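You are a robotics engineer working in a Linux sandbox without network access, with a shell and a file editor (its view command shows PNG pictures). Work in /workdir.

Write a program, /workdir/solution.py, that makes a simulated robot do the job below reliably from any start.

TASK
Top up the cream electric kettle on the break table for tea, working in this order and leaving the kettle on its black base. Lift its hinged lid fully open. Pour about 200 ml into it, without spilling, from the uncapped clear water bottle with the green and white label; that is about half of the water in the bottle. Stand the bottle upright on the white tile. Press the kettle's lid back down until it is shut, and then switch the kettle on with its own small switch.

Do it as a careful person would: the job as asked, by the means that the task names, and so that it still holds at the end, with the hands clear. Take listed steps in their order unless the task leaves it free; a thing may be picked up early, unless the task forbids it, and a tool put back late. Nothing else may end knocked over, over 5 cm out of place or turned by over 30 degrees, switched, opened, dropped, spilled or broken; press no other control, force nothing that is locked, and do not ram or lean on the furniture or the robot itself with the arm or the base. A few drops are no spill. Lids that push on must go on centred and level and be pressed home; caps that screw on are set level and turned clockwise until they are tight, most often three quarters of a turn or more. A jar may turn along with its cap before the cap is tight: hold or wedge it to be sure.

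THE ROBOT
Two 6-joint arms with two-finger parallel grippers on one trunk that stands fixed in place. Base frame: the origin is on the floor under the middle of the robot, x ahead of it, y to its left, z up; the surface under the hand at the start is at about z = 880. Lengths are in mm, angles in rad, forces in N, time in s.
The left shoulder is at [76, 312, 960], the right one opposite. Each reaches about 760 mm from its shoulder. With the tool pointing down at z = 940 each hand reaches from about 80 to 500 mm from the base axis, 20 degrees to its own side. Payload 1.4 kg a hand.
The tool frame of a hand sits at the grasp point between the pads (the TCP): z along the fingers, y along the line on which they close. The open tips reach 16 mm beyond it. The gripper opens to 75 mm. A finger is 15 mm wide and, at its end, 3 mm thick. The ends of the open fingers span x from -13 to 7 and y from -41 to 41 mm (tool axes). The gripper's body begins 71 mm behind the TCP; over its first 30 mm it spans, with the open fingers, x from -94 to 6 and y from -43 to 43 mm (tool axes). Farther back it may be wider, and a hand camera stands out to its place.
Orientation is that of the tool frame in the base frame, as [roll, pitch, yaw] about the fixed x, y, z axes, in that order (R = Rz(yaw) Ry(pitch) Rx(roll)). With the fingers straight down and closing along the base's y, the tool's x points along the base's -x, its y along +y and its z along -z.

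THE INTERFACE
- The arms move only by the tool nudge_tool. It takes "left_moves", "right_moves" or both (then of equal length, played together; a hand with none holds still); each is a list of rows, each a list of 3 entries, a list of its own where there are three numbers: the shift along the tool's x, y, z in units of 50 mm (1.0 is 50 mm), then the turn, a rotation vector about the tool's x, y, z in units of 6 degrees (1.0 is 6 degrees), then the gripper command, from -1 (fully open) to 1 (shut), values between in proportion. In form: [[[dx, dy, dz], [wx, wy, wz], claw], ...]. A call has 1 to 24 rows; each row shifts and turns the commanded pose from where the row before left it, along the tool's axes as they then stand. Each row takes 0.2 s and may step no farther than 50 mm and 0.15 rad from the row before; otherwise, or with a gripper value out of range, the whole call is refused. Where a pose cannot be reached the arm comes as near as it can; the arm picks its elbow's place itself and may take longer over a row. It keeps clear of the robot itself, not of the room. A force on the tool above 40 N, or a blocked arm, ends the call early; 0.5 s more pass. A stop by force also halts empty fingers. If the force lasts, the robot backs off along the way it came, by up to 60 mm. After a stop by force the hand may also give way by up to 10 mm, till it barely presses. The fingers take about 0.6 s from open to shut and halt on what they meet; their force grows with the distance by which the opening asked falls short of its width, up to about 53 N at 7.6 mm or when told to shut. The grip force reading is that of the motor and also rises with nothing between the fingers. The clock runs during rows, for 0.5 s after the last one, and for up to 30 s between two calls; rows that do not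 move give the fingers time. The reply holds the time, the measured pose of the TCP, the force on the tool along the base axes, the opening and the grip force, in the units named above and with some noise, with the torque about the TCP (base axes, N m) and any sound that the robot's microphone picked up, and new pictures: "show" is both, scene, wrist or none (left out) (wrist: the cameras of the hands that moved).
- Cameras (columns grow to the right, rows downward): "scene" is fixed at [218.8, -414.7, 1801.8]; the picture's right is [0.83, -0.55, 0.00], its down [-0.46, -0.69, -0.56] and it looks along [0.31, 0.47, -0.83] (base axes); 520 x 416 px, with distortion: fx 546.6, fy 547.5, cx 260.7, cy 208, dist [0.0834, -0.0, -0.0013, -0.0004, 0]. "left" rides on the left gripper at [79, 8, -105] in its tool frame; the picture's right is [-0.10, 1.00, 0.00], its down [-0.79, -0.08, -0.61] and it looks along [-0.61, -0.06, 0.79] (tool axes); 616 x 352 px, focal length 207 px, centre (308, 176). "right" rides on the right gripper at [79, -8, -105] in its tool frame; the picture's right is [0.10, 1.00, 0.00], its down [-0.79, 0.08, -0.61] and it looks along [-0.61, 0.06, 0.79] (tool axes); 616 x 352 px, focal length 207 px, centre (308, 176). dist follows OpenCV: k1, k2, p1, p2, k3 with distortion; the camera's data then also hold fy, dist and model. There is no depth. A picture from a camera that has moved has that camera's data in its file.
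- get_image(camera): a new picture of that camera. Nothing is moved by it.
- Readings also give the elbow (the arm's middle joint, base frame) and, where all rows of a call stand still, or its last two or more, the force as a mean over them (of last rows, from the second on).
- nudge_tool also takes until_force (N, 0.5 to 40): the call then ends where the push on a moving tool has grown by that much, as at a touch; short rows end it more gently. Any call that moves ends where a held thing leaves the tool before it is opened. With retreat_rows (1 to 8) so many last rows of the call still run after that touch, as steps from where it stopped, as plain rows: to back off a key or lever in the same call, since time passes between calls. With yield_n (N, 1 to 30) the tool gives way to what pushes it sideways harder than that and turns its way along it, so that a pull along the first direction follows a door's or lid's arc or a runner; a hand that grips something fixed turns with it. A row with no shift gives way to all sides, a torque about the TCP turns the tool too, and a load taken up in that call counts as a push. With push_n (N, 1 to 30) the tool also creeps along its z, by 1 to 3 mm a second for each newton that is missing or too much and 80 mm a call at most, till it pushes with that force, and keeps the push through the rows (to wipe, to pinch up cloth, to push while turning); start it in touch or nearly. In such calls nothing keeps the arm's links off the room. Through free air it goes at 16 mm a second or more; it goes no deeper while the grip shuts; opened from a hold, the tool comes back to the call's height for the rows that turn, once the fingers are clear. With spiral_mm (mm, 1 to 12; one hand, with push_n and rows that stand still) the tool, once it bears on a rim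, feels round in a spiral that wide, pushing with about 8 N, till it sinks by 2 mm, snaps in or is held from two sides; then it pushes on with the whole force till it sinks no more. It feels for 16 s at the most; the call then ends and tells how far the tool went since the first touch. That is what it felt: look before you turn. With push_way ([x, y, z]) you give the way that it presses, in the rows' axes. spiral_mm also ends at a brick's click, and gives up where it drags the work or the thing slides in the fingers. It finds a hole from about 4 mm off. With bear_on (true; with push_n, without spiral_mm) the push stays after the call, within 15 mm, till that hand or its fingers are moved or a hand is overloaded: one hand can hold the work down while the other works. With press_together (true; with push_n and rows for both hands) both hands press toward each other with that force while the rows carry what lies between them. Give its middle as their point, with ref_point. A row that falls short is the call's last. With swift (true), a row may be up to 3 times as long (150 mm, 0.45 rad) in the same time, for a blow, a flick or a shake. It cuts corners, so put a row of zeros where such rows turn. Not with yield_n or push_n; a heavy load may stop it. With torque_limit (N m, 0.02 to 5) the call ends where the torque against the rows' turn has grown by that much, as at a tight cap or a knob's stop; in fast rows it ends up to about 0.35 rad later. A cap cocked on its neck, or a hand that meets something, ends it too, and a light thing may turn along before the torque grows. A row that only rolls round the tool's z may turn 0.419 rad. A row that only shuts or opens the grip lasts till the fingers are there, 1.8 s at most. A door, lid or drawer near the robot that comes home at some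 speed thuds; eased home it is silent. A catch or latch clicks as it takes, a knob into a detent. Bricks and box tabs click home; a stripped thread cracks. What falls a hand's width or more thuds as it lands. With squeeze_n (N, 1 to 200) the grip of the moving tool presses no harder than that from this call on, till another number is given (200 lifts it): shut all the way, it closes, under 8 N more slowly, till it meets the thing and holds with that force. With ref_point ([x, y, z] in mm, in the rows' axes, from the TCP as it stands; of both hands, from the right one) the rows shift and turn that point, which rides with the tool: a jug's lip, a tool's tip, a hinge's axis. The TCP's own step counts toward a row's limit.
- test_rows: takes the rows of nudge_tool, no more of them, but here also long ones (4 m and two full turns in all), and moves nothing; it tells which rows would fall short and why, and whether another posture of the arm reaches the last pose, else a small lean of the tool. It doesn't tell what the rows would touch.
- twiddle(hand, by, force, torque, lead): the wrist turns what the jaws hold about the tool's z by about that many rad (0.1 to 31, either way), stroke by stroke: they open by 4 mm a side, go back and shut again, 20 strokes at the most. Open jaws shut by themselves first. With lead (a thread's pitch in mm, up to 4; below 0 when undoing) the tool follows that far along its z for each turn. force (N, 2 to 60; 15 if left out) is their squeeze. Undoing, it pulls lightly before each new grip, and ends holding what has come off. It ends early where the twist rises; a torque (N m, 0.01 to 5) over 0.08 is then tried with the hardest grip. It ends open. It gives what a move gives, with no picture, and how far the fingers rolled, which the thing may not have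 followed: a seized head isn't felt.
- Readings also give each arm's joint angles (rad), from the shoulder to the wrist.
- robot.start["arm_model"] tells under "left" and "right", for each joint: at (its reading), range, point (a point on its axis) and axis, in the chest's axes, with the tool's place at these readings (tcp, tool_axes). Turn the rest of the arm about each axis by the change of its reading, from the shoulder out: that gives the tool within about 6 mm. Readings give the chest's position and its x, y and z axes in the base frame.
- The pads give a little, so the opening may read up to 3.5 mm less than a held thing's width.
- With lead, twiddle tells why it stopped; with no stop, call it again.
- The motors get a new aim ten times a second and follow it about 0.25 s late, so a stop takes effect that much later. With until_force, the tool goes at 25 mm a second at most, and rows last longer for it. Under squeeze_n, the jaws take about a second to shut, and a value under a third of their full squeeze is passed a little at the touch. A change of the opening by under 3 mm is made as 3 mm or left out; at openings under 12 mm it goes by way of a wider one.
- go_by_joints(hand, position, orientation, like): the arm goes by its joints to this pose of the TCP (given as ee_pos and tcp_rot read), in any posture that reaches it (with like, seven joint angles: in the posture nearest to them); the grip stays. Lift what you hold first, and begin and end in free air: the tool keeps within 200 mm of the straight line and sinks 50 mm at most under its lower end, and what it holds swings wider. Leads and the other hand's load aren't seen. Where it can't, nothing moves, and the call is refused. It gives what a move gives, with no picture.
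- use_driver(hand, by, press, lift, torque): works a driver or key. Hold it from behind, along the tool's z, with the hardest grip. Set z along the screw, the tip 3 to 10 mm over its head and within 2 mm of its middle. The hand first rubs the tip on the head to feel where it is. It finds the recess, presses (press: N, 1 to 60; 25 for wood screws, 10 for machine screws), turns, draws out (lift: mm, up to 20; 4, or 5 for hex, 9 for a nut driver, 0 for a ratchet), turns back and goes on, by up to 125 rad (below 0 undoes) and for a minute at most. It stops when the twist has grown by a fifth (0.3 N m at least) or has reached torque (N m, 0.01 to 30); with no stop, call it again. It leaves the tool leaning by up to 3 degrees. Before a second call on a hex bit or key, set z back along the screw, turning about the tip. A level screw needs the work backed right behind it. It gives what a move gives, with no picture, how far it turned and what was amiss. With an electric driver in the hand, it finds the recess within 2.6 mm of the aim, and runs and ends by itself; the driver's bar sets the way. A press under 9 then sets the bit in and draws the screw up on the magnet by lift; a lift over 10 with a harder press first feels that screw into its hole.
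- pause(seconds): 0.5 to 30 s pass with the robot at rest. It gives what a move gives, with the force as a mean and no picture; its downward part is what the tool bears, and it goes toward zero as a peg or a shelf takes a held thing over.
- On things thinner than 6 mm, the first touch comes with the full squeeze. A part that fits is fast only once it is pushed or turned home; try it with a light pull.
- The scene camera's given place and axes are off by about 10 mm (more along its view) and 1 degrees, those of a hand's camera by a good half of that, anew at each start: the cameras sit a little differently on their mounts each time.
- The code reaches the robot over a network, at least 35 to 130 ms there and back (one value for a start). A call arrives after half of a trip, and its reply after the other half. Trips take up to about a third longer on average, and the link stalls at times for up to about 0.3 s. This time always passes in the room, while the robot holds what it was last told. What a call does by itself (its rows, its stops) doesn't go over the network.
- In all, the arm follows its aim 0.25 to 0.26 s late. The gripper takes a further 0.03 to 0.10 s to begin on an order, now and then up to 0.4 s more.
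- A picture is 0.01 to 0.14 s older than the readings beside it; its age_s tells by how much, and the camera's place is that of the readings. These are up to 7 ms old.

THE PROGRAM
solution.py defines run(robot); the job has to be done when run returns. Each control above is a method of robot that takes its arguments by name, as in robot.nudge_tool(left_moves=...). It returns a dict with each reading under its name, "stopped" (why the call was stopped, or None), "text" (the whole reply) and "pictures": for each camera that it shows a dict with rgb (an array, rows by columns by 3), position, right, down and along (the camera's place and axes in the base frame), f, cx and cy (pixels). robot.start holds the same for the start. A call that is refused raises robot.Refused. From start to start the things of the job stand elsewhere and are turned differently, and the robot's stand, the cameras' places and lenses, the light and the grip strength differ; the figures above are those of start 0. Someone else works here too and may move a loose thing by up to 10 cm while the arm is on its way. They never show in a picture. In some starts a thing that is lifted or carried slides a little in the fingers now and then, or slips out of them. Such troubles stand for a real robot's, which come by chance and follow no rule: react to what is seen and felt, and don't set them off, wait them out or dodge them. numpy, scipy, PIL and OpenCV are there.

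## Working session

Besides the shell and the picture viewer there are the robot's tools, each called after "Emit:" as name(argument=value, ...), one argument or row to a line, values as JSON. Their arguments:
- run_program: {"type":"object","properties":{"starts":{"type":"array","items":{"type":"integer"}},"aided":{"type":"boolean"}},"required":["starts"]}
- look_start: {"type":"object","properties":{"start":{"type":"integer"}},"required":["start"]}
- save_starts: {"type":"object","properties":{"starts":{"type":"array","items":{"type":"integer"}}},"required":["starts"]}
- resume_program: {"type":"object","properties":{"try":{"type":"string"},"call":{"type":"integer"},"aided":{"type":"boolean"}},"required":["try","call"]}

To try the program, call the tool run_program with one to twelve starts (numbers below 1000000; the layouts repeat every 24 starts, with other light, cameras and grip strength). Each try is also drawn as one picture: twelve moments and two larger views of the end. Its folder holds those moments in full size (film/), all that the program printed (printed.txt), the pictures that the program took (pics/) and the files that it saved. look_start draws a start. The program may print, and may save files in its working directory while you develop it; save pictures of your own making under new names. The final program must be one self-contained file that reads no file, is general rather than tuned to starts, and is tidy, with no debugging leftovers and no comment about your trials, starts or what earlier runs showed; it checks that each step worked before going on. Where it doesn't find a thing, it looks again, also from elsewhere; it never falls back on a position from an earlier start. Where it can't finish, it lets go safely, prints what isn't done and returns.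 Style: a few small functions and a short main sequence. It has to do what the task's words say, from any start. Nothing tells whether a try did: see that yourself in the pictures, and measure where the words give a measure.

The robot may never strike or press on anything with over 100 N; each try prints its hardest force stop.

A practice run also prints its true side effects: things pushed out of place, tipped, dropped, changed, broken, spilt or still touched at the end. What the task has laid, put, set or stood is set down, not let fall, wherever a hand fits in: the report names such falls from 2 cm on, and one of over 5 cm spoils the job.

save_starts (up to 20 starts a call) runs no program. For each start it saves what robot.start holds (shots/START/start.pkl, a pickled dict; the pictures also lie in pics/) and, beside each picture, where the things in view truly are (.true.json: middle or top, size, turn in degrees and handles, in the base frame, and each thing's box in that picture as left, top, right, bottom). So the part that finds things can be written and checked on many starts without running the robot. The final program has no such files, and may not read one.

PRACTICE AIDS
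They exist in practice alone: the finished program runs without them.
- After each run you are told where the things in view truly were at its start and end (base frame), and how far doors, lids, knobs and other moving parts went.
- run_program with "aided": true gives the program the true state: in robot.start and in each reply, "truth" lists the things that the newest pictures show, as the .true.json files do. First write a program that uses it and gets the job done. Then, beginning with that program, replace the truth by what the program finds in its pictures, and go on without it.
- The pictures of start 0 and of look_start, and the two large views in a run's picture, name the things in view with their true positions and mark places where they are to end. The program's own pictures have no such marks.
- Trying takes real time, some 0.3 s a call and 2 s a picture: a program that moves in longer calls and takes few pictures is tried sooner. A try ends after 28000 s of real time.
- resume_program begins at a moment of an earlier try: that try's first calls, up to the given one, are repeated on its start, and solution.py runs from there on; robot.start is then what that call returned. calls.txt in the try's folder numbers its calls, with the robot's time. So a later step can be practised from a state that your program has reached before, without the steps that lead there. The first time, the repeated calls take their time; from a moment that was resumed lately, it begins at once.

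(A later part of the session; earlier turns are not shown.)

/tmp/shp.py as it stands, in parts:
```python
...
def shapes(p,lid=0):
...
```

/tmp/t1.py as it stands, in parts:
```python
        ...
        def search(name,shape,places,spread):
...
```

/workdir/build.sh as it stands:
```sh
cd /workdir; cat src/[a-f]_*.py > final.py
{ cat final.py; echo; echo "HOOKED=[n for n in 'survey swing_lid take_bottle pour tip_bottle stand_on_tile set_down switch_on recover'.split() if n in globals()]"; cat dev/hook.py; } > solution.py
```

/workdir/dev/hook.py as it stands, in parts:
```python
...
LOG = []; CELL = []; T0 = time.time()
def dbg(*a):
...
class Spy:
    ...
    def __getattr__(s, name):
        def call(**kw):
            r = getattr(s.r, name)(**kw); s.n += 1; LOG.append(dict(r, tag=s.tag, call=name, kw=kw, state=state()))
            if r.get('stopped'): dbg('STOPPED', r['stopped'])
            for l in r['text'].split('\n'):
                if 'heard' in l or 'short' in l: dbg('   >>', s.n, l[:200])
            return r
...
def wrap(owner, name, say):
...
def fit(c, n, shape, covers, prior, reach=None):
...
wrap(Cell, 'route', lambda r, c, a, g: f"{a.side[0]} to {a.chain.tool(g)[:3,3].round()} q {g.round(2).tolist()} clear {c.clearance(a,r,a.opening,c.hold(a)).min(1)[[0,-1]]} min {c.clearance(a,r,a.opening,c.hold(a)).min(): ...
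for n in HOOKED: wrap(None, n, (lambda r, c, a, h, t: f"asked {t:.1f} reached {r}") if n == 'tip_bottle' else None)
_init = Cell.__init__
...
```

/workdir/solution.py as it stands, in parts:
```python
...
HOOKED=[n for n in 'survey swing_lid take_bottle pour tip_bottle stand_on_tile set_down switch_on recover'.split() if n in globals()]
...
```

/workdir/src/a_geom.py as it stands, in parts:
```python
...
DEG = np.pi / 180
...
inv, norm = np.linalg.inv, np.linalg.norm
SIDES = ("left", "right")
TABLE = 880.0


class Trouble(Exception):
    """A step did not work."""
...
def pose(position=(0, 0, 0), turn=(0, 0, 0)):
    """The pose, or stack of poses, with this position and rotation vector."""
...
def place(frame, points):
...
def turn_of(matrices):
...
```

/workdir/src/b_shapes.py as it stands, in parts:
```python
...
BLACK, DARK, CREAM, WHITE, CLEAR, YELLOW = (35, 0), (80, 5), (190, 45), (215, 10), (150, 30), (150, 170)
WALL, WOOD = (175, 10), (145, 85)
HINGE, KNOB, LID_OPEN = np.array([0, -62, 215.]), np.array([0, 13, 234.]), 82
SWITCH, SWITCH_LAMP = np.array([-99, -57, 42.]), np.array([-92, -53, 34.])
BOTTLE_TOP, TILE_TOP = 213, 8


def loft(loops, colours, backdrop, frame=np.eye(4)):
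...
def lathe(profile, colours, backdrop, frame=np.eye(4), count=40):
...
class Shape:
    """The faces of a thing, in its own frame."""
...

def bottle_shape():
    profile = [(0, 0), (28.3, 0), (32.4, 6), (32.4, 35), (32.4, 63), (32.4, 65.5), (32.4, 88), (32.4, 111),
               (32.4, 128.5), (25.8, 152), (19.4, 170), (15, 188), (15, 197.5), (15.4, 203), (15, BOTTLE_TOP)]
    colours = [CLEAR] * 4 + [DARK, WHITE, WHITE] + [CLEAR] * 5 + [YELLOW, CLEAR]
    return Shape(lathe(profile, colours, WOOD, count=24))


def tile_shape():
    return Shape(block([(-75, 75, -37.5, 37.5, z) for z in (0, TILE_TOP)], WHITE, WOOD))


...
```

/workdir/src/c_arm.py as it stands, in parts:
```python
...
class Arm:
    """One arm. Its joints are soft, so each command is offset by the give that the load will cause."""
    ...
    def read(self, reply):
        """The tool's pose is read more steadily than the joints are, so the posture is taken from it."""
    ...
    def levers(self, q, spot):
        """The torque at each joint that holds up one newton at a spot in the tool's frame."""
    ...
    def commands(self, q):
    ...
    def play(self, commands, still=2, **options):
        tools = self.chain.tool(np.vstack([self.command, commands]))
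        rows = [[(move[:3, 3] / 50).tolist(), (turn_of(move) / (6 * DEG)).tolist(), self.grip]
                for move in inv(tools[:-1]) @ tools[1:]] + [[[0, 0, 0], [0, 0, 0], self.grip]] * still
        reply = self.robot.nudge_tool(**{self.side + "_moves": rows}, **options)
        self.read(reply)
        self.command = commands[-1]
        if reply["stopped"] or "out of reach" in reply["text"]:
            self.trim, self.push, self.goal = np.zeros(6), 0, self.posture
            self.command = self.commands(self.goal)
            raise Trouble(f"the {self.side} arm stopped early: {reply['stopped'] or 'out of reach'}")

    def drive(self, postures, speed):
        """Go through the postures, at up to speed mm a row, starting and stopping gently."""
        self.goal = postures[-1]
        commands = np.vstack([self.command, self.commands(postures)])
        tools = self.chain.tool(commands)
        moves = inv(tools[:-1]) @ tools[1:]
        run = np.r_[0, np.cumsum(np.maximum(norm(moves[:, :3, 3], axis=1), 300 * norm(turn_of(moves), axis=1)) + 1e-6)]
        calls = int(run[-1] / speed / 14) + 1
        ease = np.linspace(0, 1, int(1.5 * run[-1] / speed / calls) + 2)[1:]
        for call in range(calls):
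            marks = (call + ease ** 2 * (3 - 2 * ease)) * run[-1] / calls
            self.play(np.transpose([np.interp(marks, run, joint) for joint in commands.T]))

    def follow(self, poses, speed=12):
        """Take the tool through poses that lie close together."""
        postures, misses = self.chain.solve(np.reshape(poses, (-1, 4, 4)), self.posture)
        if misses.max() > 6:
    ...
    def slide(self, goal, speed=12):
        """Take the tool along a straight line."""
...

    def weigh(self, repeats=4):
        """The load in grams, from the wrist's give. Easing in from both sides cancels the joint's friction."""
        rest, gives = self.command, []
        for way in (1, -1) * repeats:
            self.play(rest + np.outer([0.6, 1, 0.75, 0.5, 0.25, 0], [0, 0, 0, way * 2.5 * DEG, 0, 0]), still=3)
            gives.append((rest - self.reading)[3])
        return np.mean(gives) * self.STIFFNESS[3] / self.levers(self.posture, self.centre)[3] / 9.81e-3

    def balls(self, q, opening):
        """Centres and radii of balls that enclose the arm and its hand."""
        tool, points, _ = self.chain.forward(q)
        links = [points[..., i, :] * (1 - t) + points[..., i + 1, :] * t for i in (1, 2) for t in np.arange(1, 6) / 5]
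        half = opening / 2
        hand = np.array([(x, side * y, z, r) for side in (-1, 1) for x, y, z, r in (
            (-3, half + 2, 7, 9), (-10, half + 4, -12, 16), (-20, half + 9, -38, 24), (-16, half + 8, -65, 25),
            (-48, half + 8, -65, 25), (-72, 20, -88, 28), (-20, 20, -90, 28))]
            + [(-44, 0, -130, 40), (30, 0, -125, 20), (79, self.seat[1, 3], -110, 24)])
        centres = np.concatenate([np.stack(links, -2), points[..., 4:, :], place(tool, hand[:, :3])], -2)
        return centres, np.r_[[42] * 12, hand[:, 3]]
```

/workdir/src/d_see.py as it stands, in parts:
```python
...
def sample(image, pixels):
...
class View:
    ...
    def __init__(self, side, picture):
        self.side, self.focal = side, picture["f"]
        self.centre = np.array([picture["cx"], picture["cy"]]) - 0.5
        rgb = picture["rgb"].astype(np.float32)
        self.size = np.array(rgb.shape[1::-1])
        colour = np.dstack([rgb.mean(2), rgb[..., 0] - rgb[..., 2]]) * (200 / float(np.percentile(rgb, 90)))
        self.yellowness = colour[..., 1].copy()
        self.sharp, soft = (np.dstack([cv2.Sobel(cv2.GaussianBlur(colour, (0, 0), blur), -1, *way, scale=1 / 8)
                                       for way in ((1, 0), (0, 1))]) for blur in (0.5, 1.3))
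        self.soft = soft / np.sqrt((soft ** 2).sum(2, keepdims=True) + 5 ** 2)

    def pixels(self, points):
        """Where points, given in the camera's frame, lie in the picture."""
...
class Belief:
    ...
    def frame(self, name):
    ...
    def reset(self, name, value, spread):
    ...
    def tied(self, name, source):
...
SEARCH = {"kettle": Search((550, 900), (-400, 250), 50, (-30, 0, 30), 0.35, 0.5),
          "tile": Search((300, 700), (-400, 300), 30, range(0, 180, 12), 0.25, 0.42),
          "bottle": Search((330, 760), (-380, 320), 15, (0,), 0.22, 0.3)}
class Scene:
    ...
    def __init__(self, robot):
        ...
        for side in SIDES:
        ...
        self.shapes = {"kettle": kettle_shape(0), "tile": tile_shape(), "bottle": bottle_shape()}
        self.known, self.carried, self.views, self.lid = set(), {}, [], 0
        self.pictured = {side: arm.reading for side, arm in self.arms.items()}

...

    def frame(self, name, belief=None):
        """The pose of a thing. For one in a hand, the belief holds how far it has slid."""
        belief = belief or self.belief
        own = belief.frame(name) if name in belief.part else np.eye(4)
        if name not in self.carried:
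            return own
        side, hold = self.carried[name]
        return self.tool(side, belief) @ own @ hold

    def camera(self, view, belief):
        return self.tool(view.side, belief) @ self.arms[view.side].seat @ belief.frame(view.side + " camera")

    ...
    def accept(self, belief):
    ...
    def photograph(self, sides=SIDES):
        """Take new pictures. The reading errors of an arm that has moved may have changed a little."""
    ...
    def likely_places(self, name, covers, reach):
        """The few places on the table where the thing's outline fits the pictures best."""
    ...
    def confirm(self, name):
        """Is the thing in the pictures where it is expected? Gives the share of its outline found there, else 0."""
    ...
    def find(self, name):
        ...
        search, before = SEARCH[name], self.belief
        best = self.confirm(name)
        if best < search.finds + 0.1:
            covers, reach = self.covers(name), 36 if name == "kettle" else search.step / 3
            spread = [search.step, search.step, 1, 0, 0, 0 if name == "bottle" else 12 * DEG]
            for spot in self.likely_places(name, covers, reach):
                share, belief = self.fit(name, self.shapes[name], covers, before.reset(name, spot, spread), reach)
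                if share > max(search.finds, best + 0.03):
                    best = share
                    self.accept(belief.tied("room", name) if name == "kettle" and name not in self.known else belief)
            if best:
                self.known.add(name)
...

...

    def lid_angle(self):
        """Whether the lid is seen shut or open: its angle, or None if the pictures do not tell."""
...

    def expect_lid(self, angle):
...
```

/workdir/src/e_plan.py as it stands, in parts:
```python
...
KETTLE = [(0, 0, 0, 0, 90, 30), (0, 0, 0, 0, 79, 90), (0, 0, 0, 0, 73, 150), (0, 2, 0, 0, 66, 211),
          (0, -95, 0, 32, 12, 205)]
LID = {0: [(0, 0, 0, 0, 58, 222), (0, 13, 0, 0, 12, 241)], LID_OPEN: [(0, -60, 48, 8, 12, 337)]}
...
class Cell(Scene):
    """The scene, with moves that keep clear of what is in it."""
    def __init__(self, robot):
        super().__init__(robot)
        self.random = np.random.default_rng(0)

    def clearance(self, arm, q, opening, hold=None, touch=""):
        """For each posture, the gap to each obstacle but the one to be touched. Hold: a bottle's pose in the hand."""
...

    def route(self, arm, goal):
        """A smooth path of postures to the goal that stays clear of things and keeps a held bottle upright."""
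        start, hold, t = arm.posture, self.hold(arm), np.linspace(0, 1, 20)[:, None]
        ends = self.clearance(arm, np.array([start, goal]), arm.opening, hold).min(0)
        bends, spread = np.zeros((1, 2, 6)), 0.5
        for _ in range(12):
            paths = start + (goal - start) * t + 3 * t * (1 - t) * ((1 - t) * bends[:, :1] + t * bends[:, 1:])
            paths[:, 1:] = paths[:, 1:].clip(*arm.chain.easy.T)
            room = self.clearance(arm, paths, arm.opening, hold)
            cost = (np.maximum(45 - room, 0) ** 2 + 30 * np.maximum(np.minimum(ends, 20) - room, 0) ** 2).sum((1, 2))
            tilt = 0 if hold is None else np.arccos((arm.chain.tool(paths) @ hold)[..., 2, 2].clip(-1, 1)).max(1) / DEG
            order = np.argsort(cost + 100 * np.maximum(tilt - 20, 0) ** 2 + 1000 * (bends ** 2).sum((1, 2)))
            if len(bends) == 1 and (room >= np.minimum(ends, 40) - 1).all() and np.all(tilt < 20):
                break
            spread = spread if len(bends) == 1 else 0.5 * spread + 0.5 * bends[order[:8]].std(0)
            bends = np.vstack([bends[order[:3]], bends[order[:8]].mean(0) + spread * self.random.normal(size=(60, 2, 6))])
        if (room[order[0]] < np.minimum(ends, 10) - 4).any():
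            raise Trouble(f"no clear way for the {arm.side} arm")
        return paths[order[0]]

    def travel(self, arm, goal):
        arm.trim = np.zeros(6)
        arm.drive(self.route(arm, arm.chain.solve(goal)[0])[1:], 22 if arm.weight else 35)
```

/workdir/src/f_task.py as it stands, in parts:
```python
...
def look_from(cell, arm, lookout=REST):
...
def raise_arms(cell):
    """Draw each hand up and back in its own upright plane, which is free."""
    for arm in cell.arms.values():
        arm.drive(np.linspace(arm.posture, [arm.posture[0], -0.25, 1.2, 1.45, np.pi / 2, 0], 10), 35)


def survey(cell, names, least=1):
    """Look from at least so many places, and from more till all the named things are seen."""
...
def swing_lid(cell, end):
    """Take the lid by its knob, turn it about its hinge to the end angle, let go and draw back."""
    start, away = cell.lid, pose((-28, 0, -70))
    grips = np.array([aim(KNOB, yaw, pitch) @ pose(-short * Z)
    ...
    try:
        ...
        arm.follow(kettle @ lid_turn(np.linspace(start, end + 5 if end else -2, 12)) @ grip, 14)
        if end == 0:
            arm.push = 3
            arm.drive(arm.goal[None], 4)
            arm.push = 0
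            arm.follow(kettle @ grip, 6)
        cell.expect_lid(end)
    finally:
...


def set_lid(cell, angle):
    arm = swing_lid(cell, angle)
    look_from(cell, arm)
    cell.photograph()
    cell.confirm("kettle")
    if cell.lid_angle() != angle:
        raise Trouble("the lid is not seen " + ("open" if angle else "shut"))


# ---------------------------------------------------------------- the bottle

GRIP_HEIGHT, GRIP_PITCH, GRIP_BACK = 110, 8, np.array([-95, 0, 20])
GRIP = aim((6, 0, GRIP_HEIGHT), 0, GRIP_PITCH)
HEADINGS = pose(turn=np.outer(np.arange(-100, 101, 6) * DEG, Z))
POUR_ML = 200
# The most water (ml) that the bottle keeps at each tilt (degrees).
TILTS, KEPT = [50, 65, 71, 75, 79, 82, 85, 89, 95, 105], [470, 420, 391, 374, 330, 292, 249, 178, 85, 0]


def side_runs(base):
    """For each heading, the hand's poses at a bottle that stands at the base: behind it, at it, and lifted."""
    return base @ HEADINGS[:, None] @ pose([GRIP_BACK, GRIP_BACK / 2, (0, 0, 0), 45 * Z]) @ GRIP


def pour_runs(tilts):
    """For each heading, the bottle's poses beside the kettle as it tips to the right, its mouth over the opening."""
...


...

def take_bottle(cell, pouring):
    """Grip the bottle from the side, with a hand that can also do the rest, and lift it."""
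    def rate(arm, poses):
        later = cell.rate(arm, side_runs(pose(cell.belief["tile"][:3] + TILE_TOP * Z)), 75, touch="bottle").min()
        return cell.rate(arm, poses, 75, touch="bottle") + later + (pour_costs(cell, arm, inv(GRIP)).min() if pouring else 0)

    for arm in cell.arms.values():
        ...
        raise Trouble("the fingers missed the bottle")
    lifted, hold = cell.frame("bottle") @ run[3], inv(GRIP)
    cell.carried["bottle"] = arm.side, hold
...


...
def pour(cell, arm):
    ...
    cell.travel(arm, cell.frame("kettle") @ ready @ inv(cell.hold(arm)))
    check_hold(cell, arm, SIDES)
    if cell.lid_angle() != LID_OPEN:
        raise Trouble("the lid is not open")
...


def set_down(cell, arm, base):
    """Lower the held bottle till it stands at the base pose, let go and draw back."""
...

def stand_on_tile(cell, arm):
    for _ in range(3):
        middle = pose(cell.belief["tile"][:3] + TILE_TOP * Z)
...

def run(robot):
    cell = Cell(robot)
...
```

```bash
cd /workdir; export OMP_NUM_THREADS=1 OPENBLAS_NUM_THREADS=1; python3 - <<'E'
def edit(p,*pairs):
    s=open(p).read()
    for a,b in pairs:
        if isinstance(a,tuple):
            i=s.index(a[0]); j=s.index(a[1],i) if a[1] else len(s); s=s[:i]+b+s[j:]
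        else:
            assert s.count(a)==1,(p,a,s.count(a)); s=s.replace(a,b)
    open(p,'w').write(s)
open('dev/ed.py','w').write('''def edit(p,*pairs):
    p='/workdir/src/'+p; s=open(p).read()
    for a,b in pairs:
        if isinstance(a,tuple):
            i=s.index(a[0]); j=s.index(a[1],i) if a[1] else len(s); s=s[:i]+b+s[j:]
        else:
            assert s.count(a)==1,(p,a,s.count(a)); s=s.replace(a,b)
    open(p,'w').write(s)
''')
edit('src/b_shapes.py',
 (("def bottle_shape","def tile_shape"),'''def bottle_shape():
    profile = [(0, 0), (28, 0), (31.3, 6), (31.3, 35), (32, 63), (32, 68), (32, 88), (32, 111),
               (32, 128.5), (25.8, 152), (19.4, 170), (15, 188), (15, 197.5), (15.4, 203), (15, BOTTLE_TOP)]
    colours = [CLEAR] * 4 + [DARK, WHITE, WHITE] + [CLEAR] * 5 + [YELLOW, CLEAR]
    return Shape(lathe(profile, colours, WOOD, count=24))


'''),
 ("BOTTLE_TOP, TILE_TOP = 213, 8\n","BOTTLE_TOP, TILE_TOP = 213, 8\nLABEL = np.array([(-32 * np.cos(a), 32 * np.sin(a), z) for a in np.linspace(-1, 1, 25) for z in range(60, 115, 2)])\n"))
edit('src/c_arm.py',
 (("        self.read(reply)\n        self.command = commands[-1]","    def drive"),'''        self.command = commands[-1]
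        self.check(reply)

    def jump(self, command):
        """Send the arm to a nearby command outright. This also clears the errors that rows add up."""
        tool = self.chain.tool(command)
        try:
            reply = self.robot.go_by_joints(hand=self.side, position=tool[:3, 3].tolist(), like=np.insert(command, 2, 0).tolist(),
                                            orientation=Rotation.from_matrix(tool[:3, :3]).as_euler("xyz").tolist())
        except self.robot.Refused:
            return self.play(command[None])
        self.command = command
        self.check(reply)

    def check(self, reply):
        self.read(reply)
        if reply["stopped"] or "out of reach" in reply["text"]:
            self.trim, self.push, self.goal = np.zeros(6), 0, self.posture
            self.command = self.commands(self.goal)
            raise Trouble(f"the {self.side} arm stopped early: {reply['stopped'] or 'out of reach'}")

'''),
 (("    def weigh","    def balls"),'''    def weigh(self, repeats=10):
        """The load in grams, from the wrist's give. Nodding it up and down cancels the joint's friction."""
        rest, gives = self.command, []
        for way in (1, -1) * repeats:
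            self.jump(rest + [0, 0, 0, way * 1.6 * DEG, 0, 0])
            gives.append((self.command - self.reading)[3])
        self.jump(rest)
        return np.mean(gives) * self.STIFFNESS[3] / self.levers(self.posture, self.centre)[3] / GRAM

'''))
edit('src/a_geom.py',("TABLE = 880.0\n","TABLE = 880.0\nGRAM = 9.81e-3\n"))
edit('src/d_see.py',
 ("        self.yellowness = colour[..., 1].copy()\n","""        smooth = cv2.GaussianBlur(rgb, (0, 0), 1.2) + 15
        self.yellowness, self.greenness = colour[..., 1].copy(), np.log(smooth[..., 1] / smooth[..., 0])
"""),
 ("        self.known, self.carried, self.views, self.lid = set(), {}, [], 0\n","        self.known, self.carried, self.views, self.lid, self.label = set(), {}, [], 0, None\n        self.random = np.random.default_rng(0)\n"),
 (("    def frame(self, name, belief=None)","    def camera"),'''    def frame(self, name, belief=None):
        belief = belief or self.belief
        if name not in self.carried:
            return belief.frame(name)
        side, hold = self.carried[name]
        return self.tool(side, belief) @ hold

'''),
 (("        best = self.confirm(name)\n        if best <","            if best:"),'''        best = self.confirm(name)
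        if best < search.finds:
            covers, reach = self.covers(name), 36 if name == "kettle" else search.step / 3
            spread = [search.step, search.step] + ([3, 0, 0, 0] if name == "bottle" else [1, 0, 0, 12 * DEG])
            for spot in self.likely_places(name, covers, reach):
                share, belief = self.fit(name, self.shapes[name], covers, before.reset(name, spot, spread), reach)
                if share > max(search.finds, best + 0.04):
                    best = share
                    self.accept(belief.tied("room", name) if name == "kettle" and name not in self.known else belief)
'''),
 ("    def lid_angle(self):",'''    def label_prints(self, view, holds):
        """The print that the picture shows on the bottle's label, for each of its poses in the hand."""
        eye = inv(self.arms[view.side].seat @ self.belief.frame(view.side + " camera"))
        prints = sample(view.greenness, view.pixels(place(eye @ holds, LABEL)))
        prints -= prints.mean(1, keepdims=True)
        return prints / (norm(prints, axis=1, keepdims=True) + 1e-6)

    def track_bottle(self, view):
        """Follow the label's print to see how the bottle has slid in the fingers. Gives how well it matches."""
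        hold, spread = self.carried["bottle"][1], np.array([7, 0.3, 7, DEG, 5 * DEG, 10 * DEG])
        mean, cov = np.zeros(6), np.diag(spread ** 2)
        for _ in range(14):
            slides = np.vstack([mean, self.random.multivariate_normal(mean, cov, 500)])
            holds = hold @ pose(slides[:, :3] + 90 * Z, slides[:, 3:]) @ pose(-90 * Z)
            matches = self.label_prints(view, holds) @ self.label
            best = np.argsort(0.003 * ((slides / spread) ** 2).sum(1) - matches)[:30]
            mean, cov = slides[best].mean(0), 0.3 * cov + 0.9 * np.cov(slides[best].T)
        if matches[best[0]] > 0.6:
            self.carried["bottle"] = view.side, holds[best[0]]
        return matches[best[0]]

    def lid_angle(self):'''))
edit('src/e_plan.py',
 ("          (0, -95, 0, 32, 12, 205)]","          (0, -95, 0, 32, 12, 205), (0, 55, 0, 0, 26, 211)]"),
 ("        self.random = np.random.default_rng(0)\n","        self.poured = 0\n"),
 (("    def route(self","        return paths[order[0]]"),'''    def route(self, arm, goal):
        """A smooth path of postures to the goal that stays clear of things and keeps a held bottle upright."""
        start, hold, t = arm.posture, self.hold(arm), np.linspace(0, 1, 30)[:, None]
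        ends = self.clearance(arm, np.array([start, goal]), arm.opening, hold).min(0)
        bends, spread = np.zeros((1, 2, 6)), 0.4
        for _ in range(16):
            paths = start + (goal - start) * t + 3 * t * (1 - t) * ((1 - t) * bends[:, :1] + t * bends[:, 1:])
            paths[:, 1:] = paths[:, 1:].clip(*arm.chain.easy.T)
            room, tools = self.clearance(arm, paths, arm.opening, hold), arm.chain.tool(paths)
            tilt = np.zeros(paths.shape[:2]) if hold is None else np.arccos((tools @ hold)[..., 2, 2].clip(-1, 1)) / DEG
            strides = norm(np.gradient(tools[..., :3, 3], axis=1), axis=-1) + 100 * norm(np.gradient(paths, axis=1), axis=-1)
            danger = (np.maximum(50 - room, 0) ** 2 + 30 * np.maximum(np.minimum(ends, 25) - room, 0) ** 2).sum(-1)
            order = np.argsort((strides * (200 + danger + 10 * np.maximum(tilt - 15, 0) ** 2)).sum(1))
            if len(bends) == 1 and (room >= np.minimum(ends, 45) - 1).all() and tilt.max() < 15:
                break
            spread = spread if len(bends) == 1 else 0.6 * spread + 0.45 * bends[order[:8]].std(0)
            bends = np.vstack([bends[order[:3]], bends[order[:8]].mean(0) + spread * self.random.normal(size=(50, 2, 6))])
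        if (room[order[0]] < np.minimum(ends, 12) - 4).any() or tilt[order[0]].max() > 35:
            raise Trouble(f"no clear way for the {arm.side} arm")
'''),
 ("22 if arm.weight else 35)\n","22 if arm.weight else 35)\n        arm.jump(arm.command)\n"))
edit('src/f_task.py',
 ("pose((-28, 0, -70))","pose((-28, 0, -90))"),
 (("        if end == 0:\n","        cell.expect_lid(end)"),'''        if end == 0:
            arm.push = 3
            arm.drive(arm.goal[None], 4)
        arm.push, arm.trim = 0, np.zeros(6)
        arm.follow(arm.tool, 4)
'''),
 (("def set_lid","# -----"),'''def set_lid(cell, angle):
    if cell.lid != angle:
        look_from(cell, swing_lid(cell, angle))
        cell.photograph()
        cell.confirm("kettle")
    if cell.lid_angle() != angle:
        raise Trouble("the lid is not seen " + ("open" if angle else "shut"))


'''),
 (("TILTS, KEPT =","\n\n\ndef side_runs"),"TILTS, KEPT = [50, 65, 71, 75, 79, 82, 85, 89, 92, 95, 105], [490, 470, 445, 415, 360, 305, 243, 155, 85, 38, 0]"),
 (("def pour_runs","def take_bottle"),'''def pour_runs(cell, tilts, hold):
    """For each heading, the hand's poses beside the kettle as the bottle tips to the right, its mouth over the opening."""
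    path = [np.interp(tilts, [0, 45, 70, 95], values)
            for values in ([-38, -14, -10, -10], [145, 128, 126, 126], [245, 262, 276, 284])]
    bottles = HEADINGS[:, None] @ pose(np.transpose(path), np.multiply.outer(tilts, DEG * X)) @ pose(-GRIP_HEIGHT * Z)
    slid = place(GRIP @ hold, [BOTTLE_TOP * Z])[0] - BOTTLE_TOP * Z
    return cell.frame("kettle") @ bottles @ pose(-slid) @ GRIP


def pour_costs(cell, arm, hold):
    return cell.rate(arm, pour_runs(cell, [0, 45, 70, 92], hold), 58, hold=hold, touch="bottle")


'''),
 (("    lifted, hold = cell.frame","def set_down"),'''    cell.taken_from, hold = cell.frame("bottle") @ run[2] @ inv(GRIP), inv(GRIP)
    cell.carried["bottle"] = arm.side, hold
    cell.photograph([arm.side])
    cell.label = cell.label_prints(cell.views[0], hold[None])[0]
    arm.weight, arm.centre = (420 - cell.poured) * GRAM, place(hold, [70 * Z])[0]
    arm.slide(pose(45 * Z) @ cell.taken_from @ GRIP, 8)
    return arm


def check_hold(cell, arm):
    """See how the bottle sits in the fingers now. Gives its pose in the hand."""
    if arm.opening < 20:
        raise Trouble("the bottle has slipped out")
    cell.photograph(sorted(SIDES, key=lambda side: side != arm.side))
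    cell.track_bottle(cell.views[0])
    cell.confirm("kettle")
    arm.centre = place(cell.hold(arm), [70 * Z])[0]
    return cell.hold(arm)


def weigh_bottle(cell, arm):
    """Hold the bottle upright beside the kettle and weigh it. Gives the grams, and the heading to pour at."""
    hold = check_hold(cell, arm)
    if place(hold, [GRIP_HEIGHT * Z])[0, 2] > 7 or (GRIP @ hold)[2, 2] < np.cos(14 * DEG):
        raise Trouble("the bottle has slid too far in the fingers")
    costs = pour_costs(cell, arm, hold)
    if np.isinf(costs.min()):
        raise Trouble("no free place to pour from")
    cell.travel(arm, pour_runs(cell, [0], hold)[costs.argmin(), 0])
    grams = arm.weigh()
    check_hold(cell, arm)
    arm.weight = np.clip(grams, 100, 520) * GRAM
    return grams, costs.argmin()


def tip_bottle(cell, arm, heading, tilt):
    """Tip the bottle slowly to the tilt, let it run out, and right it again."""
    def move(start, end, speed):
        arm.follow(pour_runs(cell, np.linspace(start, end, 6), cell.hold(arm))[heading], speed)

    move(0, 50, 25)
    check_hold(cell, arm)
    move(50, tilt - 12, 10)
    for stage in (tilt - 6, tilt):
        arm.weight = min(arm.weight, (np.interp(stage, TILTS, KEPT) + EMPTY_GRAMS) * GRAM)
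        move(stage - 6, stage, 3)
    arm.read(cell.robot.pause(seconds=6))
    move(tilt, tilt - 20, 20)
    move(tilt - 20, 0, 25)


def pour(cell):
    """Pour in a few goes, weighing the bottle in between, till the amount is in the kettle."""
    set_lid(cell, LID_OPEN)
    arm = take_bottle(cell)
    grams, heading = weigh_bottle(cell, arm)
    kept = grams - EMPTY_GRAMS
    for go in range(6):
        if cell.poured > POUR_ML - 15:
            return
        if cell.lid_angle() == 0:
            raise Trouble("the lid has fallen shut")
        kept -= POUR_ML - cell.poured - (0 if go else 50)
        tip_bottle(cell, arm, heading, np.interp(kept, KEPT[::-1], TILTS[::-1]))
        before, (grams, heading) = grams, weigh_bottle(cell, arm)
        cell.poured += before - grams
    raise Trouble("too little water comes out")


'''),
 ("POUR_ML = 200\n","POUR_ML, EMPTY_GRAMS = 200, 15\n"),
 ("def take_bottle(cell, pouring):","def take_bottle(cell):"),
 ("""        return cell.rate(arm, poses, 75, touch="bottle") + later + (pour_costs(cell, arm, inv(GRIP)).min() if pouring else 0)
""","""        return cell.rate(arm, poses, 75, touch="bottle") + later + pour_costs(cell, arm, inv(GRIP)).min()
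"""),
 ("""    for arm in cell.arms.values():
        if arm.opening < 70:""","""    if "bottle" in cell.carried:
        return cell.arms[cell.carried["bottle"][0]]
    for arm in cell.arms.values():
        if arm.opening < 70:"""),
 ("def stand_on_tile(cell, arm):\n","def stand_on_tile(cell):\n    arm = take_bottle(cell)\n"),
 ("        check_hold(cell, arm, SIDES)\n        cell.find","        check_hold(cell, arm)\n        cell.find"),
 (("def run(robot)",None),'''# ---------------------------------------------------------------- the job

def let_go(cell):
    """Stand a held bottle back where it was taken from, and bring both hands to rest."""
    for arm in cell.arms.values():
        arm.jump(arm.command)
        if cell.hold(arm) is not None and arm.opening > 20:
            cell.travel(arm, pose(45 * Z) @ cell.taken_from @ inv(cell.hold(arm)))
            set_down(cell, arm, cell.taken_from @ inv(cell.hold(arm)) @ check_hold(cell, arm))
        elif cell.hold(arm) is not None:
            del cell.carried["bottle"]
            arm.weight = 0
            arm.slide(arm.tool @ pose(-80 * Z))
        look_from(cell, arm)


def look_round(cell):
    survey(cell, list(SEARCH), 1 if cell.known >= set(SEARCH) else 4)
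    cell.lid_angle()


def attempt(cell, step):
    """Do the step; after trouble, let go, look round and begin it anew. Gives the trouble that remains."""
    trouble = None
    for _ in range(4):
        try:
            if trouble:
                let_go(cell)
                look_round(cell)
            return step(cell)
        except (Trouble, cell.robot.Refused) as error:
            trouble = error
    return trouble


STEPS = [("find the things", look_round),
         ("open the lid", lambda cell: set_lid(cell, LID_OPEN)),
         ("pour the water", pour),
         ("stand the bottle on the tile", stand_on_tile),
         ("shut the lid", lambda cell: set_lid(cell, 0)),
         ("switch the kettle on", switch_on)]


def run(robot):
    cell = Cell(robot)
    raise_arms(cell)
    for count, (_, step) in enumerate(STEPS):
        trouble = attempt(cell, step)
        if trouble:
            attempt(cell, let_go)
            print(f"Stopped, as {trouble}. Not done: " + "; ".join(name for name, _ in STEPS[count:]) + ".")
            return
    print(f"Done: about {cell.poured:.0f} ml poured, the lid is shut and the kettle is on.")
'''))
s=open('dev/hook.py').read()
s=s.replace("for n in HOOKED: wrap(None, n, (lambda r, c, a, h, t: f\"asked {t:.1f} reached {r}\") if n == 'tip_bottle' else None)",
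"""wrap(Scene, 'track_bottle', lambda r, c, v: f"{r:.2f} slid {place(GRIP@c.carried['bottle'][1],[90*Z])[0]-90*Z} {turn_of(GRIP@c.carried['bottle'][1])/DEG}")
for n in HOOKED: wrap(None, n, (lambda r, c, a, h, t: f"asked {t:.1f} poured before {c.poured:.0f}") if n == 'tip_bottle' else None)
STEPS = [(n, globals().get(f.__name__, f)) for n, f in STEPS]
_tinit = Trouble.__init__
def tinit(s, *a): _tinit(s, *a); dbg('TROUBLE', len(LOG), *a)
Trouble.__init__ = tinit""")
s=s.replace("            r = getattr(s.r, name)(**kw); s.n += 1;","""            if name == 'pause' and 'truth' in s.start: dbg('   TRUE', [(t['tilt'], t['centre']) for t in s.get_image(camera='left').get('truth', []) if t['name'] == 'water bottle'])
            try: r = getattr(s.r, name)(**kw)
            except s.Refused as e: dbg('REFUSED', name, str(e)[:300]); raise
            s.n += 1;""")
open('dev/hook.py','w').write(s)
s=open('build.sh').read().replace('switch_on recover','switch_on let_go'); open('build.sh','w').write(s)
s=open('/tmp/plan.py').read()
s=s.replace("arm=take_bottle(c,True); pour(c,arm); stand_on_tile(c,arm);","pour(c); stand_on_tile(c);").replace("W=[420,320,220];","W=[420,270,220]; Arm.jump=lambda a,q:0; c.views=[0]; c.track_bottle=lambda v:1; c.label_prints=lambda v,h:[0];")
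s=s.replace("c%d/%d'%","c%d/%d l%d'%").replace("r[-1].min(),r.min()))","r[-1].min(),r.min(),norm(np.diff(a.chain.tool(p)[:,:3,3],axis=0),axis=1).sum()))")
open('/tmp/plan.py','w').write(s); open('dev/plan.py','w').write(s)
E
sh build.sh; (python3 /tmp/plan.py 0 1 3 5 9 > /tmp/p1.txt 2>&1 & python3 /tmp/plan.py 10 12 13 18 20 > /tmp/p2.txt 2>&1; wait); cat /tmp/p1.txt /tmp/p2.txt
```

```text
0 R y20 p-2 j3 1.6 c34/34 l389 | R y25 p7 j3 2.4 c35/35 l288 | R y20 p7 j3 1.0 c41/32 l195 | R y20 p7 j3 1.0 c41/41 l0 | R y20 p7 j3 1.0 c41/41 l0 | R y31 p7 j3 2.4 c40/40 l237 | R y2 p5 j3 1.6 c16/16 l376 | R y12 p41 j3 1.4 c43/43 l383 worst 12 13s
1 R y-4 p-2 j3 1.4 c46/46 l427 | R y8 p7 j3 2.5 c48/48 l229 | R y19 p7 j3 1.0 c41/32 l259 | R y19 p7 j3 1.0 c41/41 l0 | R y19 p7 j3 1.0 c41/41 l0 | R y2 p7 j3 2.5 c40/40 l306 | R y-2 p4 j3 1.4 c25/25 l471 | R y29 p41 j3 1.0 c40/40 l527 worst 24 12s
3 R y-4 p-2 j3 1.4 c46/46 l427 | R y61 p7 j3 1.6 c35/35 l382 | R y19 p7 j3 1.0 c41/22 l136 | R y19 p7 j3 1.0 c41/41 l0 | R y19 p7 j3 1.0 c41/41 l0 | R y19 p7 j3 2.3 c40/40 l217 | R y-2 p4 j3 1.4 c25/25 l470 | R y29 p41 j3 1.0 c39/39 l438 worst 24 12s
5 R y-9 p2 j3 1.4 c51/51 l370 | R y49 p7 j3 2.5 c37/37 l259 | R y20 p7 j3 1.2 c41/28 l261 | R y20 p7 j3 1.2 c41/41 l0 | R y20 p7 j3 1.2 c41/41 l0 | R y19 p7 j3 2.6 c40/40 l298 | R y1 p10 j3 1.5 c26/26 l375 | R y29 p41 j3 1.4 c39/39 l408 worst 19 12s
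9 R y-14 p2 j3 1.5 c52/52 l382 | R y92 p8 j3 1.5 c35/35 l272 | R y19 p7 j3 1.4 c41/2 l253 | R y19 p7 j3 1.4 c41/41 l0 | R y19 p7 j3 1.4 c41/41 l0 | R y13 p7 j3 2.6 c40/40 l257 | R y0 p15 j3 1.2 c26/26 l412 | R y30 p41 j3 1.3 c40/40 l419 worst 7 13s
10 R y-9 p2 j3 1.4 c51/51 l370 | R y43 p7 j3 2.2 c35/35 l333 | R y20 p7 j3 1.2 c41/28 l148 | R y20 p7 j3 1.2 c41/41 l0 | R y20 p7 j3 1.2 c41/41 l0 | R y14 p7 j3 2.2 c40/40 l195 | R y0 p15 j3 1.3 c26/26 l379 | R y35 p41 j3 1.3 c11/11 l521 worst 17 12s
12 R y-9 p2 j3 1.4 c51/51 l370 | R y55 p7 j3 2.0 c35/35 l336 | R y20 p7 j3 1.2 c41/22 l134 | R y20 p7 j3 1.2 c41/41 l0 | R y20 p7 j3 1.2 c41/41 l0 | R y14 p7 j3 2.3 c40/40 l225 | R y0 p15 j3 1.3 c26/26 l373 | R y41 p41 j3 1.2 c6/6 l531 worst 13 13s
13 R y-14 p2 j3 1.5 c52/52 l382 | R y62 p8 j3 1.9 c35/35 l331 | R y19 p7 j3 1.4 c41/19 l137 | R y19 p7 j3 1.4 c41/41 l0 | R y19 p7 j3 1.4 c41/41 l0 | R y14 p7 j3 2.4 c40/40 l248 | R y0 p15 j3 1.2 c26/26 l409 | R y30 p41 j3 1.3 c41/41 l414 worst 28 13s
18 R y-9 p2 j3 1.2 c37/37 l377 | R y31 p7 j3 2.3 c35/35 l323 | R y20 p7 j3 1.0 c41/32 l121 | R y20 p7 j3 1.0 c41/41 l0 | R y20 p7 j3 1.0 c41/41 l0 | R y43 p7 j3 2.2 c40/40 l230 | R y1 p10 j3 1.5 c26/26 l384 | R y12 p41 j3 1.4 c43/43 l391 worst 20 4s
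20 R y-9 p2 j3 1.5 c46/46 l381 | R y61 p7 j3 1.8 c35/35 l341 | R y20 p7 j3 1.3 c41/12 l109 | R y20 p7 j3 1.3 c41/41 l0 | R y20 p7 j3 1.3 c41/41 l0 | R y8 p7 j3 2.6 c40/40 l291 | R y1 p10 j3 1.5 c26/26 l391 | R y30 p41 j3 1.4 c41/41 l447 worst 12 12s
```

Emit:
run_program(
  starts=[0,1,12],
  aided=true,
)

```text
start 0: the program ran to its end; ended at 222 s after 141 calls; force stops 0; side effects: water is still touched; picture: runs/014_start0/film.png
truly, at the start (base frame, mm): kettle lid middle [721.0, -105.0, 1095.0], turned to -0.0 degrees (shut 0.0, open 82.0); water bottle middle [568.0, -82.0, 986.0], turned -78.0 degrees; kettle middle [720.0, -133.0, 994.0], turned -90.0 degrees; white wall tile middle [433.0, -68.0, 884.0], turned -130.0 degrees; kettle switch middle [623.0, -158.0, 918.0], turned to 0.0 degrees (shut 0.0, open 14.0); teaspoon middle [450.0, 520.0, 887.0], turned -170.0 degrees; enamel mug middle [440.0, 370.0, 920.0], turned -120.0 degrees; microwave door middle [328.0, -494.0, 1021.0], turned to 0.0 degrees (shut 0.0, open 100.0); enamel mug middle [440.0, 230.0, 920.0], turned -180.0 degrees; kettle base middle [720.0, -102.0, 891.0], turned -90.0 degrees; dish towel middle [613.0, 447.0, 881.0], its own corners [[543.0, 551.0, 881.0], [537.0, 354.0, 881.0], [675.0, 346.0, 881.0], [682.0, 543.0, 881.0]], 100% lying open; ham sandwich middle [600.0, 580.0, 898.0]; microwave cord middle [785.0, -330.0, 909.0]; paper cup middle [620.0, 150.0, 936.0], turned -180.0 degrees
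truly, at the end (base frame, mm): kettle lid middle [722.0, -157.0, 1152.0], turned to 82.0 degrees (shut 0.0, open 82.0); water bottle middle [570.0, -88.0, 987.0], turned -80.0 degrees; kettle middle [721.0, -135.0, 994.0], turned -89.0 degrees; white wall tile middle [433.0, -68.0, 884.0], turned -130.0 degrees; kettle switch middle [625.0, -161.0, 918.0], turned to 0.0 degrees (shut 0.0, open 14.0); kettle base middle [720.0, -102.0, 891.0], turned -90.0 degrees; paper cup middle [620.0, 150.0, 936.0], turned -180.0 degrees; kettle plug middle [878.0, -10.0, 1050.0], turned -90.0 degrees; kettle cord middle [849.0, -44.0, 919.0]; enamel mug middle [440.0, 230.0, 920.0], turned -180.0 degrees; microwave plug middle [878.0, -280.0, 1050.0], turned -90.0 degrees; microwave cord middle [785.0, -330.0, 909.0]; lid middle [780.0, 170.0, 886.0], turned -180.0 degrees; enamel mug middle [440.0, 370.0, 920.0], turned -120.0 degrees
truly, parts that move: kettle lid turns from 0 (shut) to 82 (open) degrees: -0 at the start, -0 to 82 on the way, 82 at the end; kettle switch turns from 0 (shut) to 14 (open) degrees: 0 at the start, 0 to 0 on the way, 0 at the end; microwave door turns from 0 (shut) to 100 (open) degrees: 0 at the start, 0 to 0 on the way, 0 at the end; microwave turntable turns from 0 (shut) to 90 (open) degrees: 0 at the start, 0 to 0 on the way, 0 at the end
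Stopped, as the right arm stopped early: stopped in row 5 (right hand): the arm was blocked; the commanded pose is now the measured one. Not done: pour the water; stand the bottle on the tile; shut the lid; switch the kettle on.

start 1: the program ran to its end; ended at 403 s after 223 calls; force stops 0; side effects: none; picture: runs/014_start1/film.png
truly, at the start (base frame, mm): kettle lid middle [771.0, -205.0, 1095.0], turned to -0.0 degrees (shut 0.0, open 82.0); water bottle middle [456.0, -51.0, 986.0], turned -117.0 degrees; kettle middle [770.0, -233.0, 994.0], turned -90.0 degrees; white wall tile middle [461.0, -257.0, 884.0], turned -107.0 degrees; kettle switch middle [673.0, -258.0, 918.0], turned to 0.0 degrees (shut 0.0, open 14.0); enamel mug middle [490.0, 270.0, 920.0], turned -120.0 degrees; enamel mug middle [490.0, 130.0, 920.0], turned -180.0 degrees; microwave door middle [378.0, -594.0, 1021.0], turned to 0.0 degrees (shut 0.0, open 100.0); ham sandwich middle [650.0, 480.0, 898.0]; paper cup middle [670.0, 50.0, 936.0], turned -180.0 degrees
truly, at the end (base frame, mm): kettle lid middle [772.0, -205.0, 1095.0], turned to -0.0 degrees (shut 0.0, open 82.0); water bottle middle [458.0, -265.0, 994.0], turned -124.0 degrees; kettle middle [771.0, -233.0, 994.0], turned -90.0 degrees; white wall tile middle [461.0, -257.0, 884.0], turned -107.0 degrees; kettle switch middle [676.0, -257.0, 909.0], turned to 14.0 degrees (shut 0.0, open 14.0); enamel mug middle [490.0, 130.0, 920.0], turned -180.0 degrees; enamel mug middle [490.0, 270.0, 920.0], turned -120.0 degrees; teaspoon middle [500.0, 420.0, 887.0], turned -170.0 degrees
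truly, parts that move: kettle lid turns from 0 (shut) to 82 (open) degrees: -0 at the start, -0 to 82 on the way, -0 at the end; kettle switch turns from 0 (shut) to 14 (open) degrees: 0 at the start, 0 to 14 on the way, 14 at the end; microwave door turns from 0 (shut) to 100 (open) degrees: 0 at the start, 0 to 0 on the way, 0 at the end; radio tuning knob turns from 0 (shut) to 270 (open) degrees: 0 at the start, 0 to 0 on the way, 0 at the end; radio volume knob turns from 0 (shut) to 270 (open) degrees: 0 at the start, 0 to 0 on the way, 0 at the end
Done: about 202 ml poured, the lid is shut and the kettle is on.

start 12: the program ran to its end; ended at 180 s after 115 calls; force stops 0; side effects: none; picture: runs/014_start12/film.png
truly, at the start (base frame, mm): kettle lid middle [721.0, -155.0, 1095.0], turned to -0.0 degrees (shut 0.0, open 82.0); water bottle middle [582.0, 1.0, 986.0], turned -70.0 degrees; kettle middle [720.0, -183.0, 994.0], turned -90.0 degrees; white wall tile middle [512.0, -184.0, 884.0], turned -173.0 degrees; kettle switch middle [623.0, -208.0, 918.0], turned to 0.0 degrees (shut 0.0, open 14.0); enamel mug middle [440.0, 320.0, 920.0], turned -120.0 degrees; enamel mug middle [440.0, 180.0, 920.0], turned -180.0 degrees; teaspoon middle [450.0, 470.0, 887.0], turned -170.0 degrees; kettle base middle [720.0, -152.0, 891.0], turned -90.0 degrees; microwave door middle [328.0, -544.0, 1021.0], turned to 0.0 degrees (shut 0.0, open 100.0); microwave cord middle [785.0, -380.0, 909.0]; dish towel middle [613.0, 397.0, 881.0], its own corners [[543.0, 501.0, 881.0], [537.0, 304.0, 881.0], [675.0, 296.0, 881.0], [682.0, 493.0, 881.0]], 100% lying open; paper cup middle [620.0, 100.0, 936.0], turned -180.0 degrees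; microwave plug middle [878.0, -330.0, 1050.0], turned -90.0 degrees; ham sandwich middle [600.0, 530.0, 898.0]; kettle cord middle [849.0, -94.0, 919.0]
truly, at the end (base frame, mm): kettle lid middle [721.0, -205.0, 1152.0], turned to 81.9 degrees (shut 0.0, open 82.0); water bottle middle [582.0, 1.0, 986.0], turned -70.0 degrees; kettle middle [720.0, -184.0, 994.0], turned -90.0 degrees; white wall tile middle [512.0, -184.0, 884.0], turned -173.0 degrees; kettle switch middle [624.0, -208.0, 918.0], turned to 0.0 degrees (shut 0.0, open 14.0); enamel mug middle [440.0, 180.0, 920.0], turned -180.0 degrees; enamel mug middle [440.0, 320.0, 920.0], turned -120.0 degrees; microwave door middle [328.0, -544.0, 1021.0], turned to 0.0 degrees (shut 0.0, open 100.0); paper cup middle [620.0, 100.0, 936.0], turned -180.0 degrees; teaspoon middle [450.0, 470.0, 887.0], turned -170.0 degrees
truly, parts that move: kettle lid turns from 0 (shut) to 82 (open) degrees: -0 at the start, -0 to 81.9 on the way, 81.9 at the end; kettle switch turns from 0 (shut) to 14 (open) degrees: 0 at the start, 0 to 0 on the way, 0 at the end; microwave door turns from 0 (shut) to 100 (open) degrees: 0 at the start, 0 to 0 on the way, 0 at the end; radio tuning knob turns from 0 (shut) to 270 (open) degrees: 0 at the start, 0 to 0 on the way, 0 at the end; radio volume knob turns from 0 (shut) to 270 (open) degrees: 0 at the start, 0 to 0 on the way, 0 at the end
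Stopped, as the lid is not seen open. Not done: pour the water; stand the bottle on the tile; shut the lid; switch the kettle on.
```

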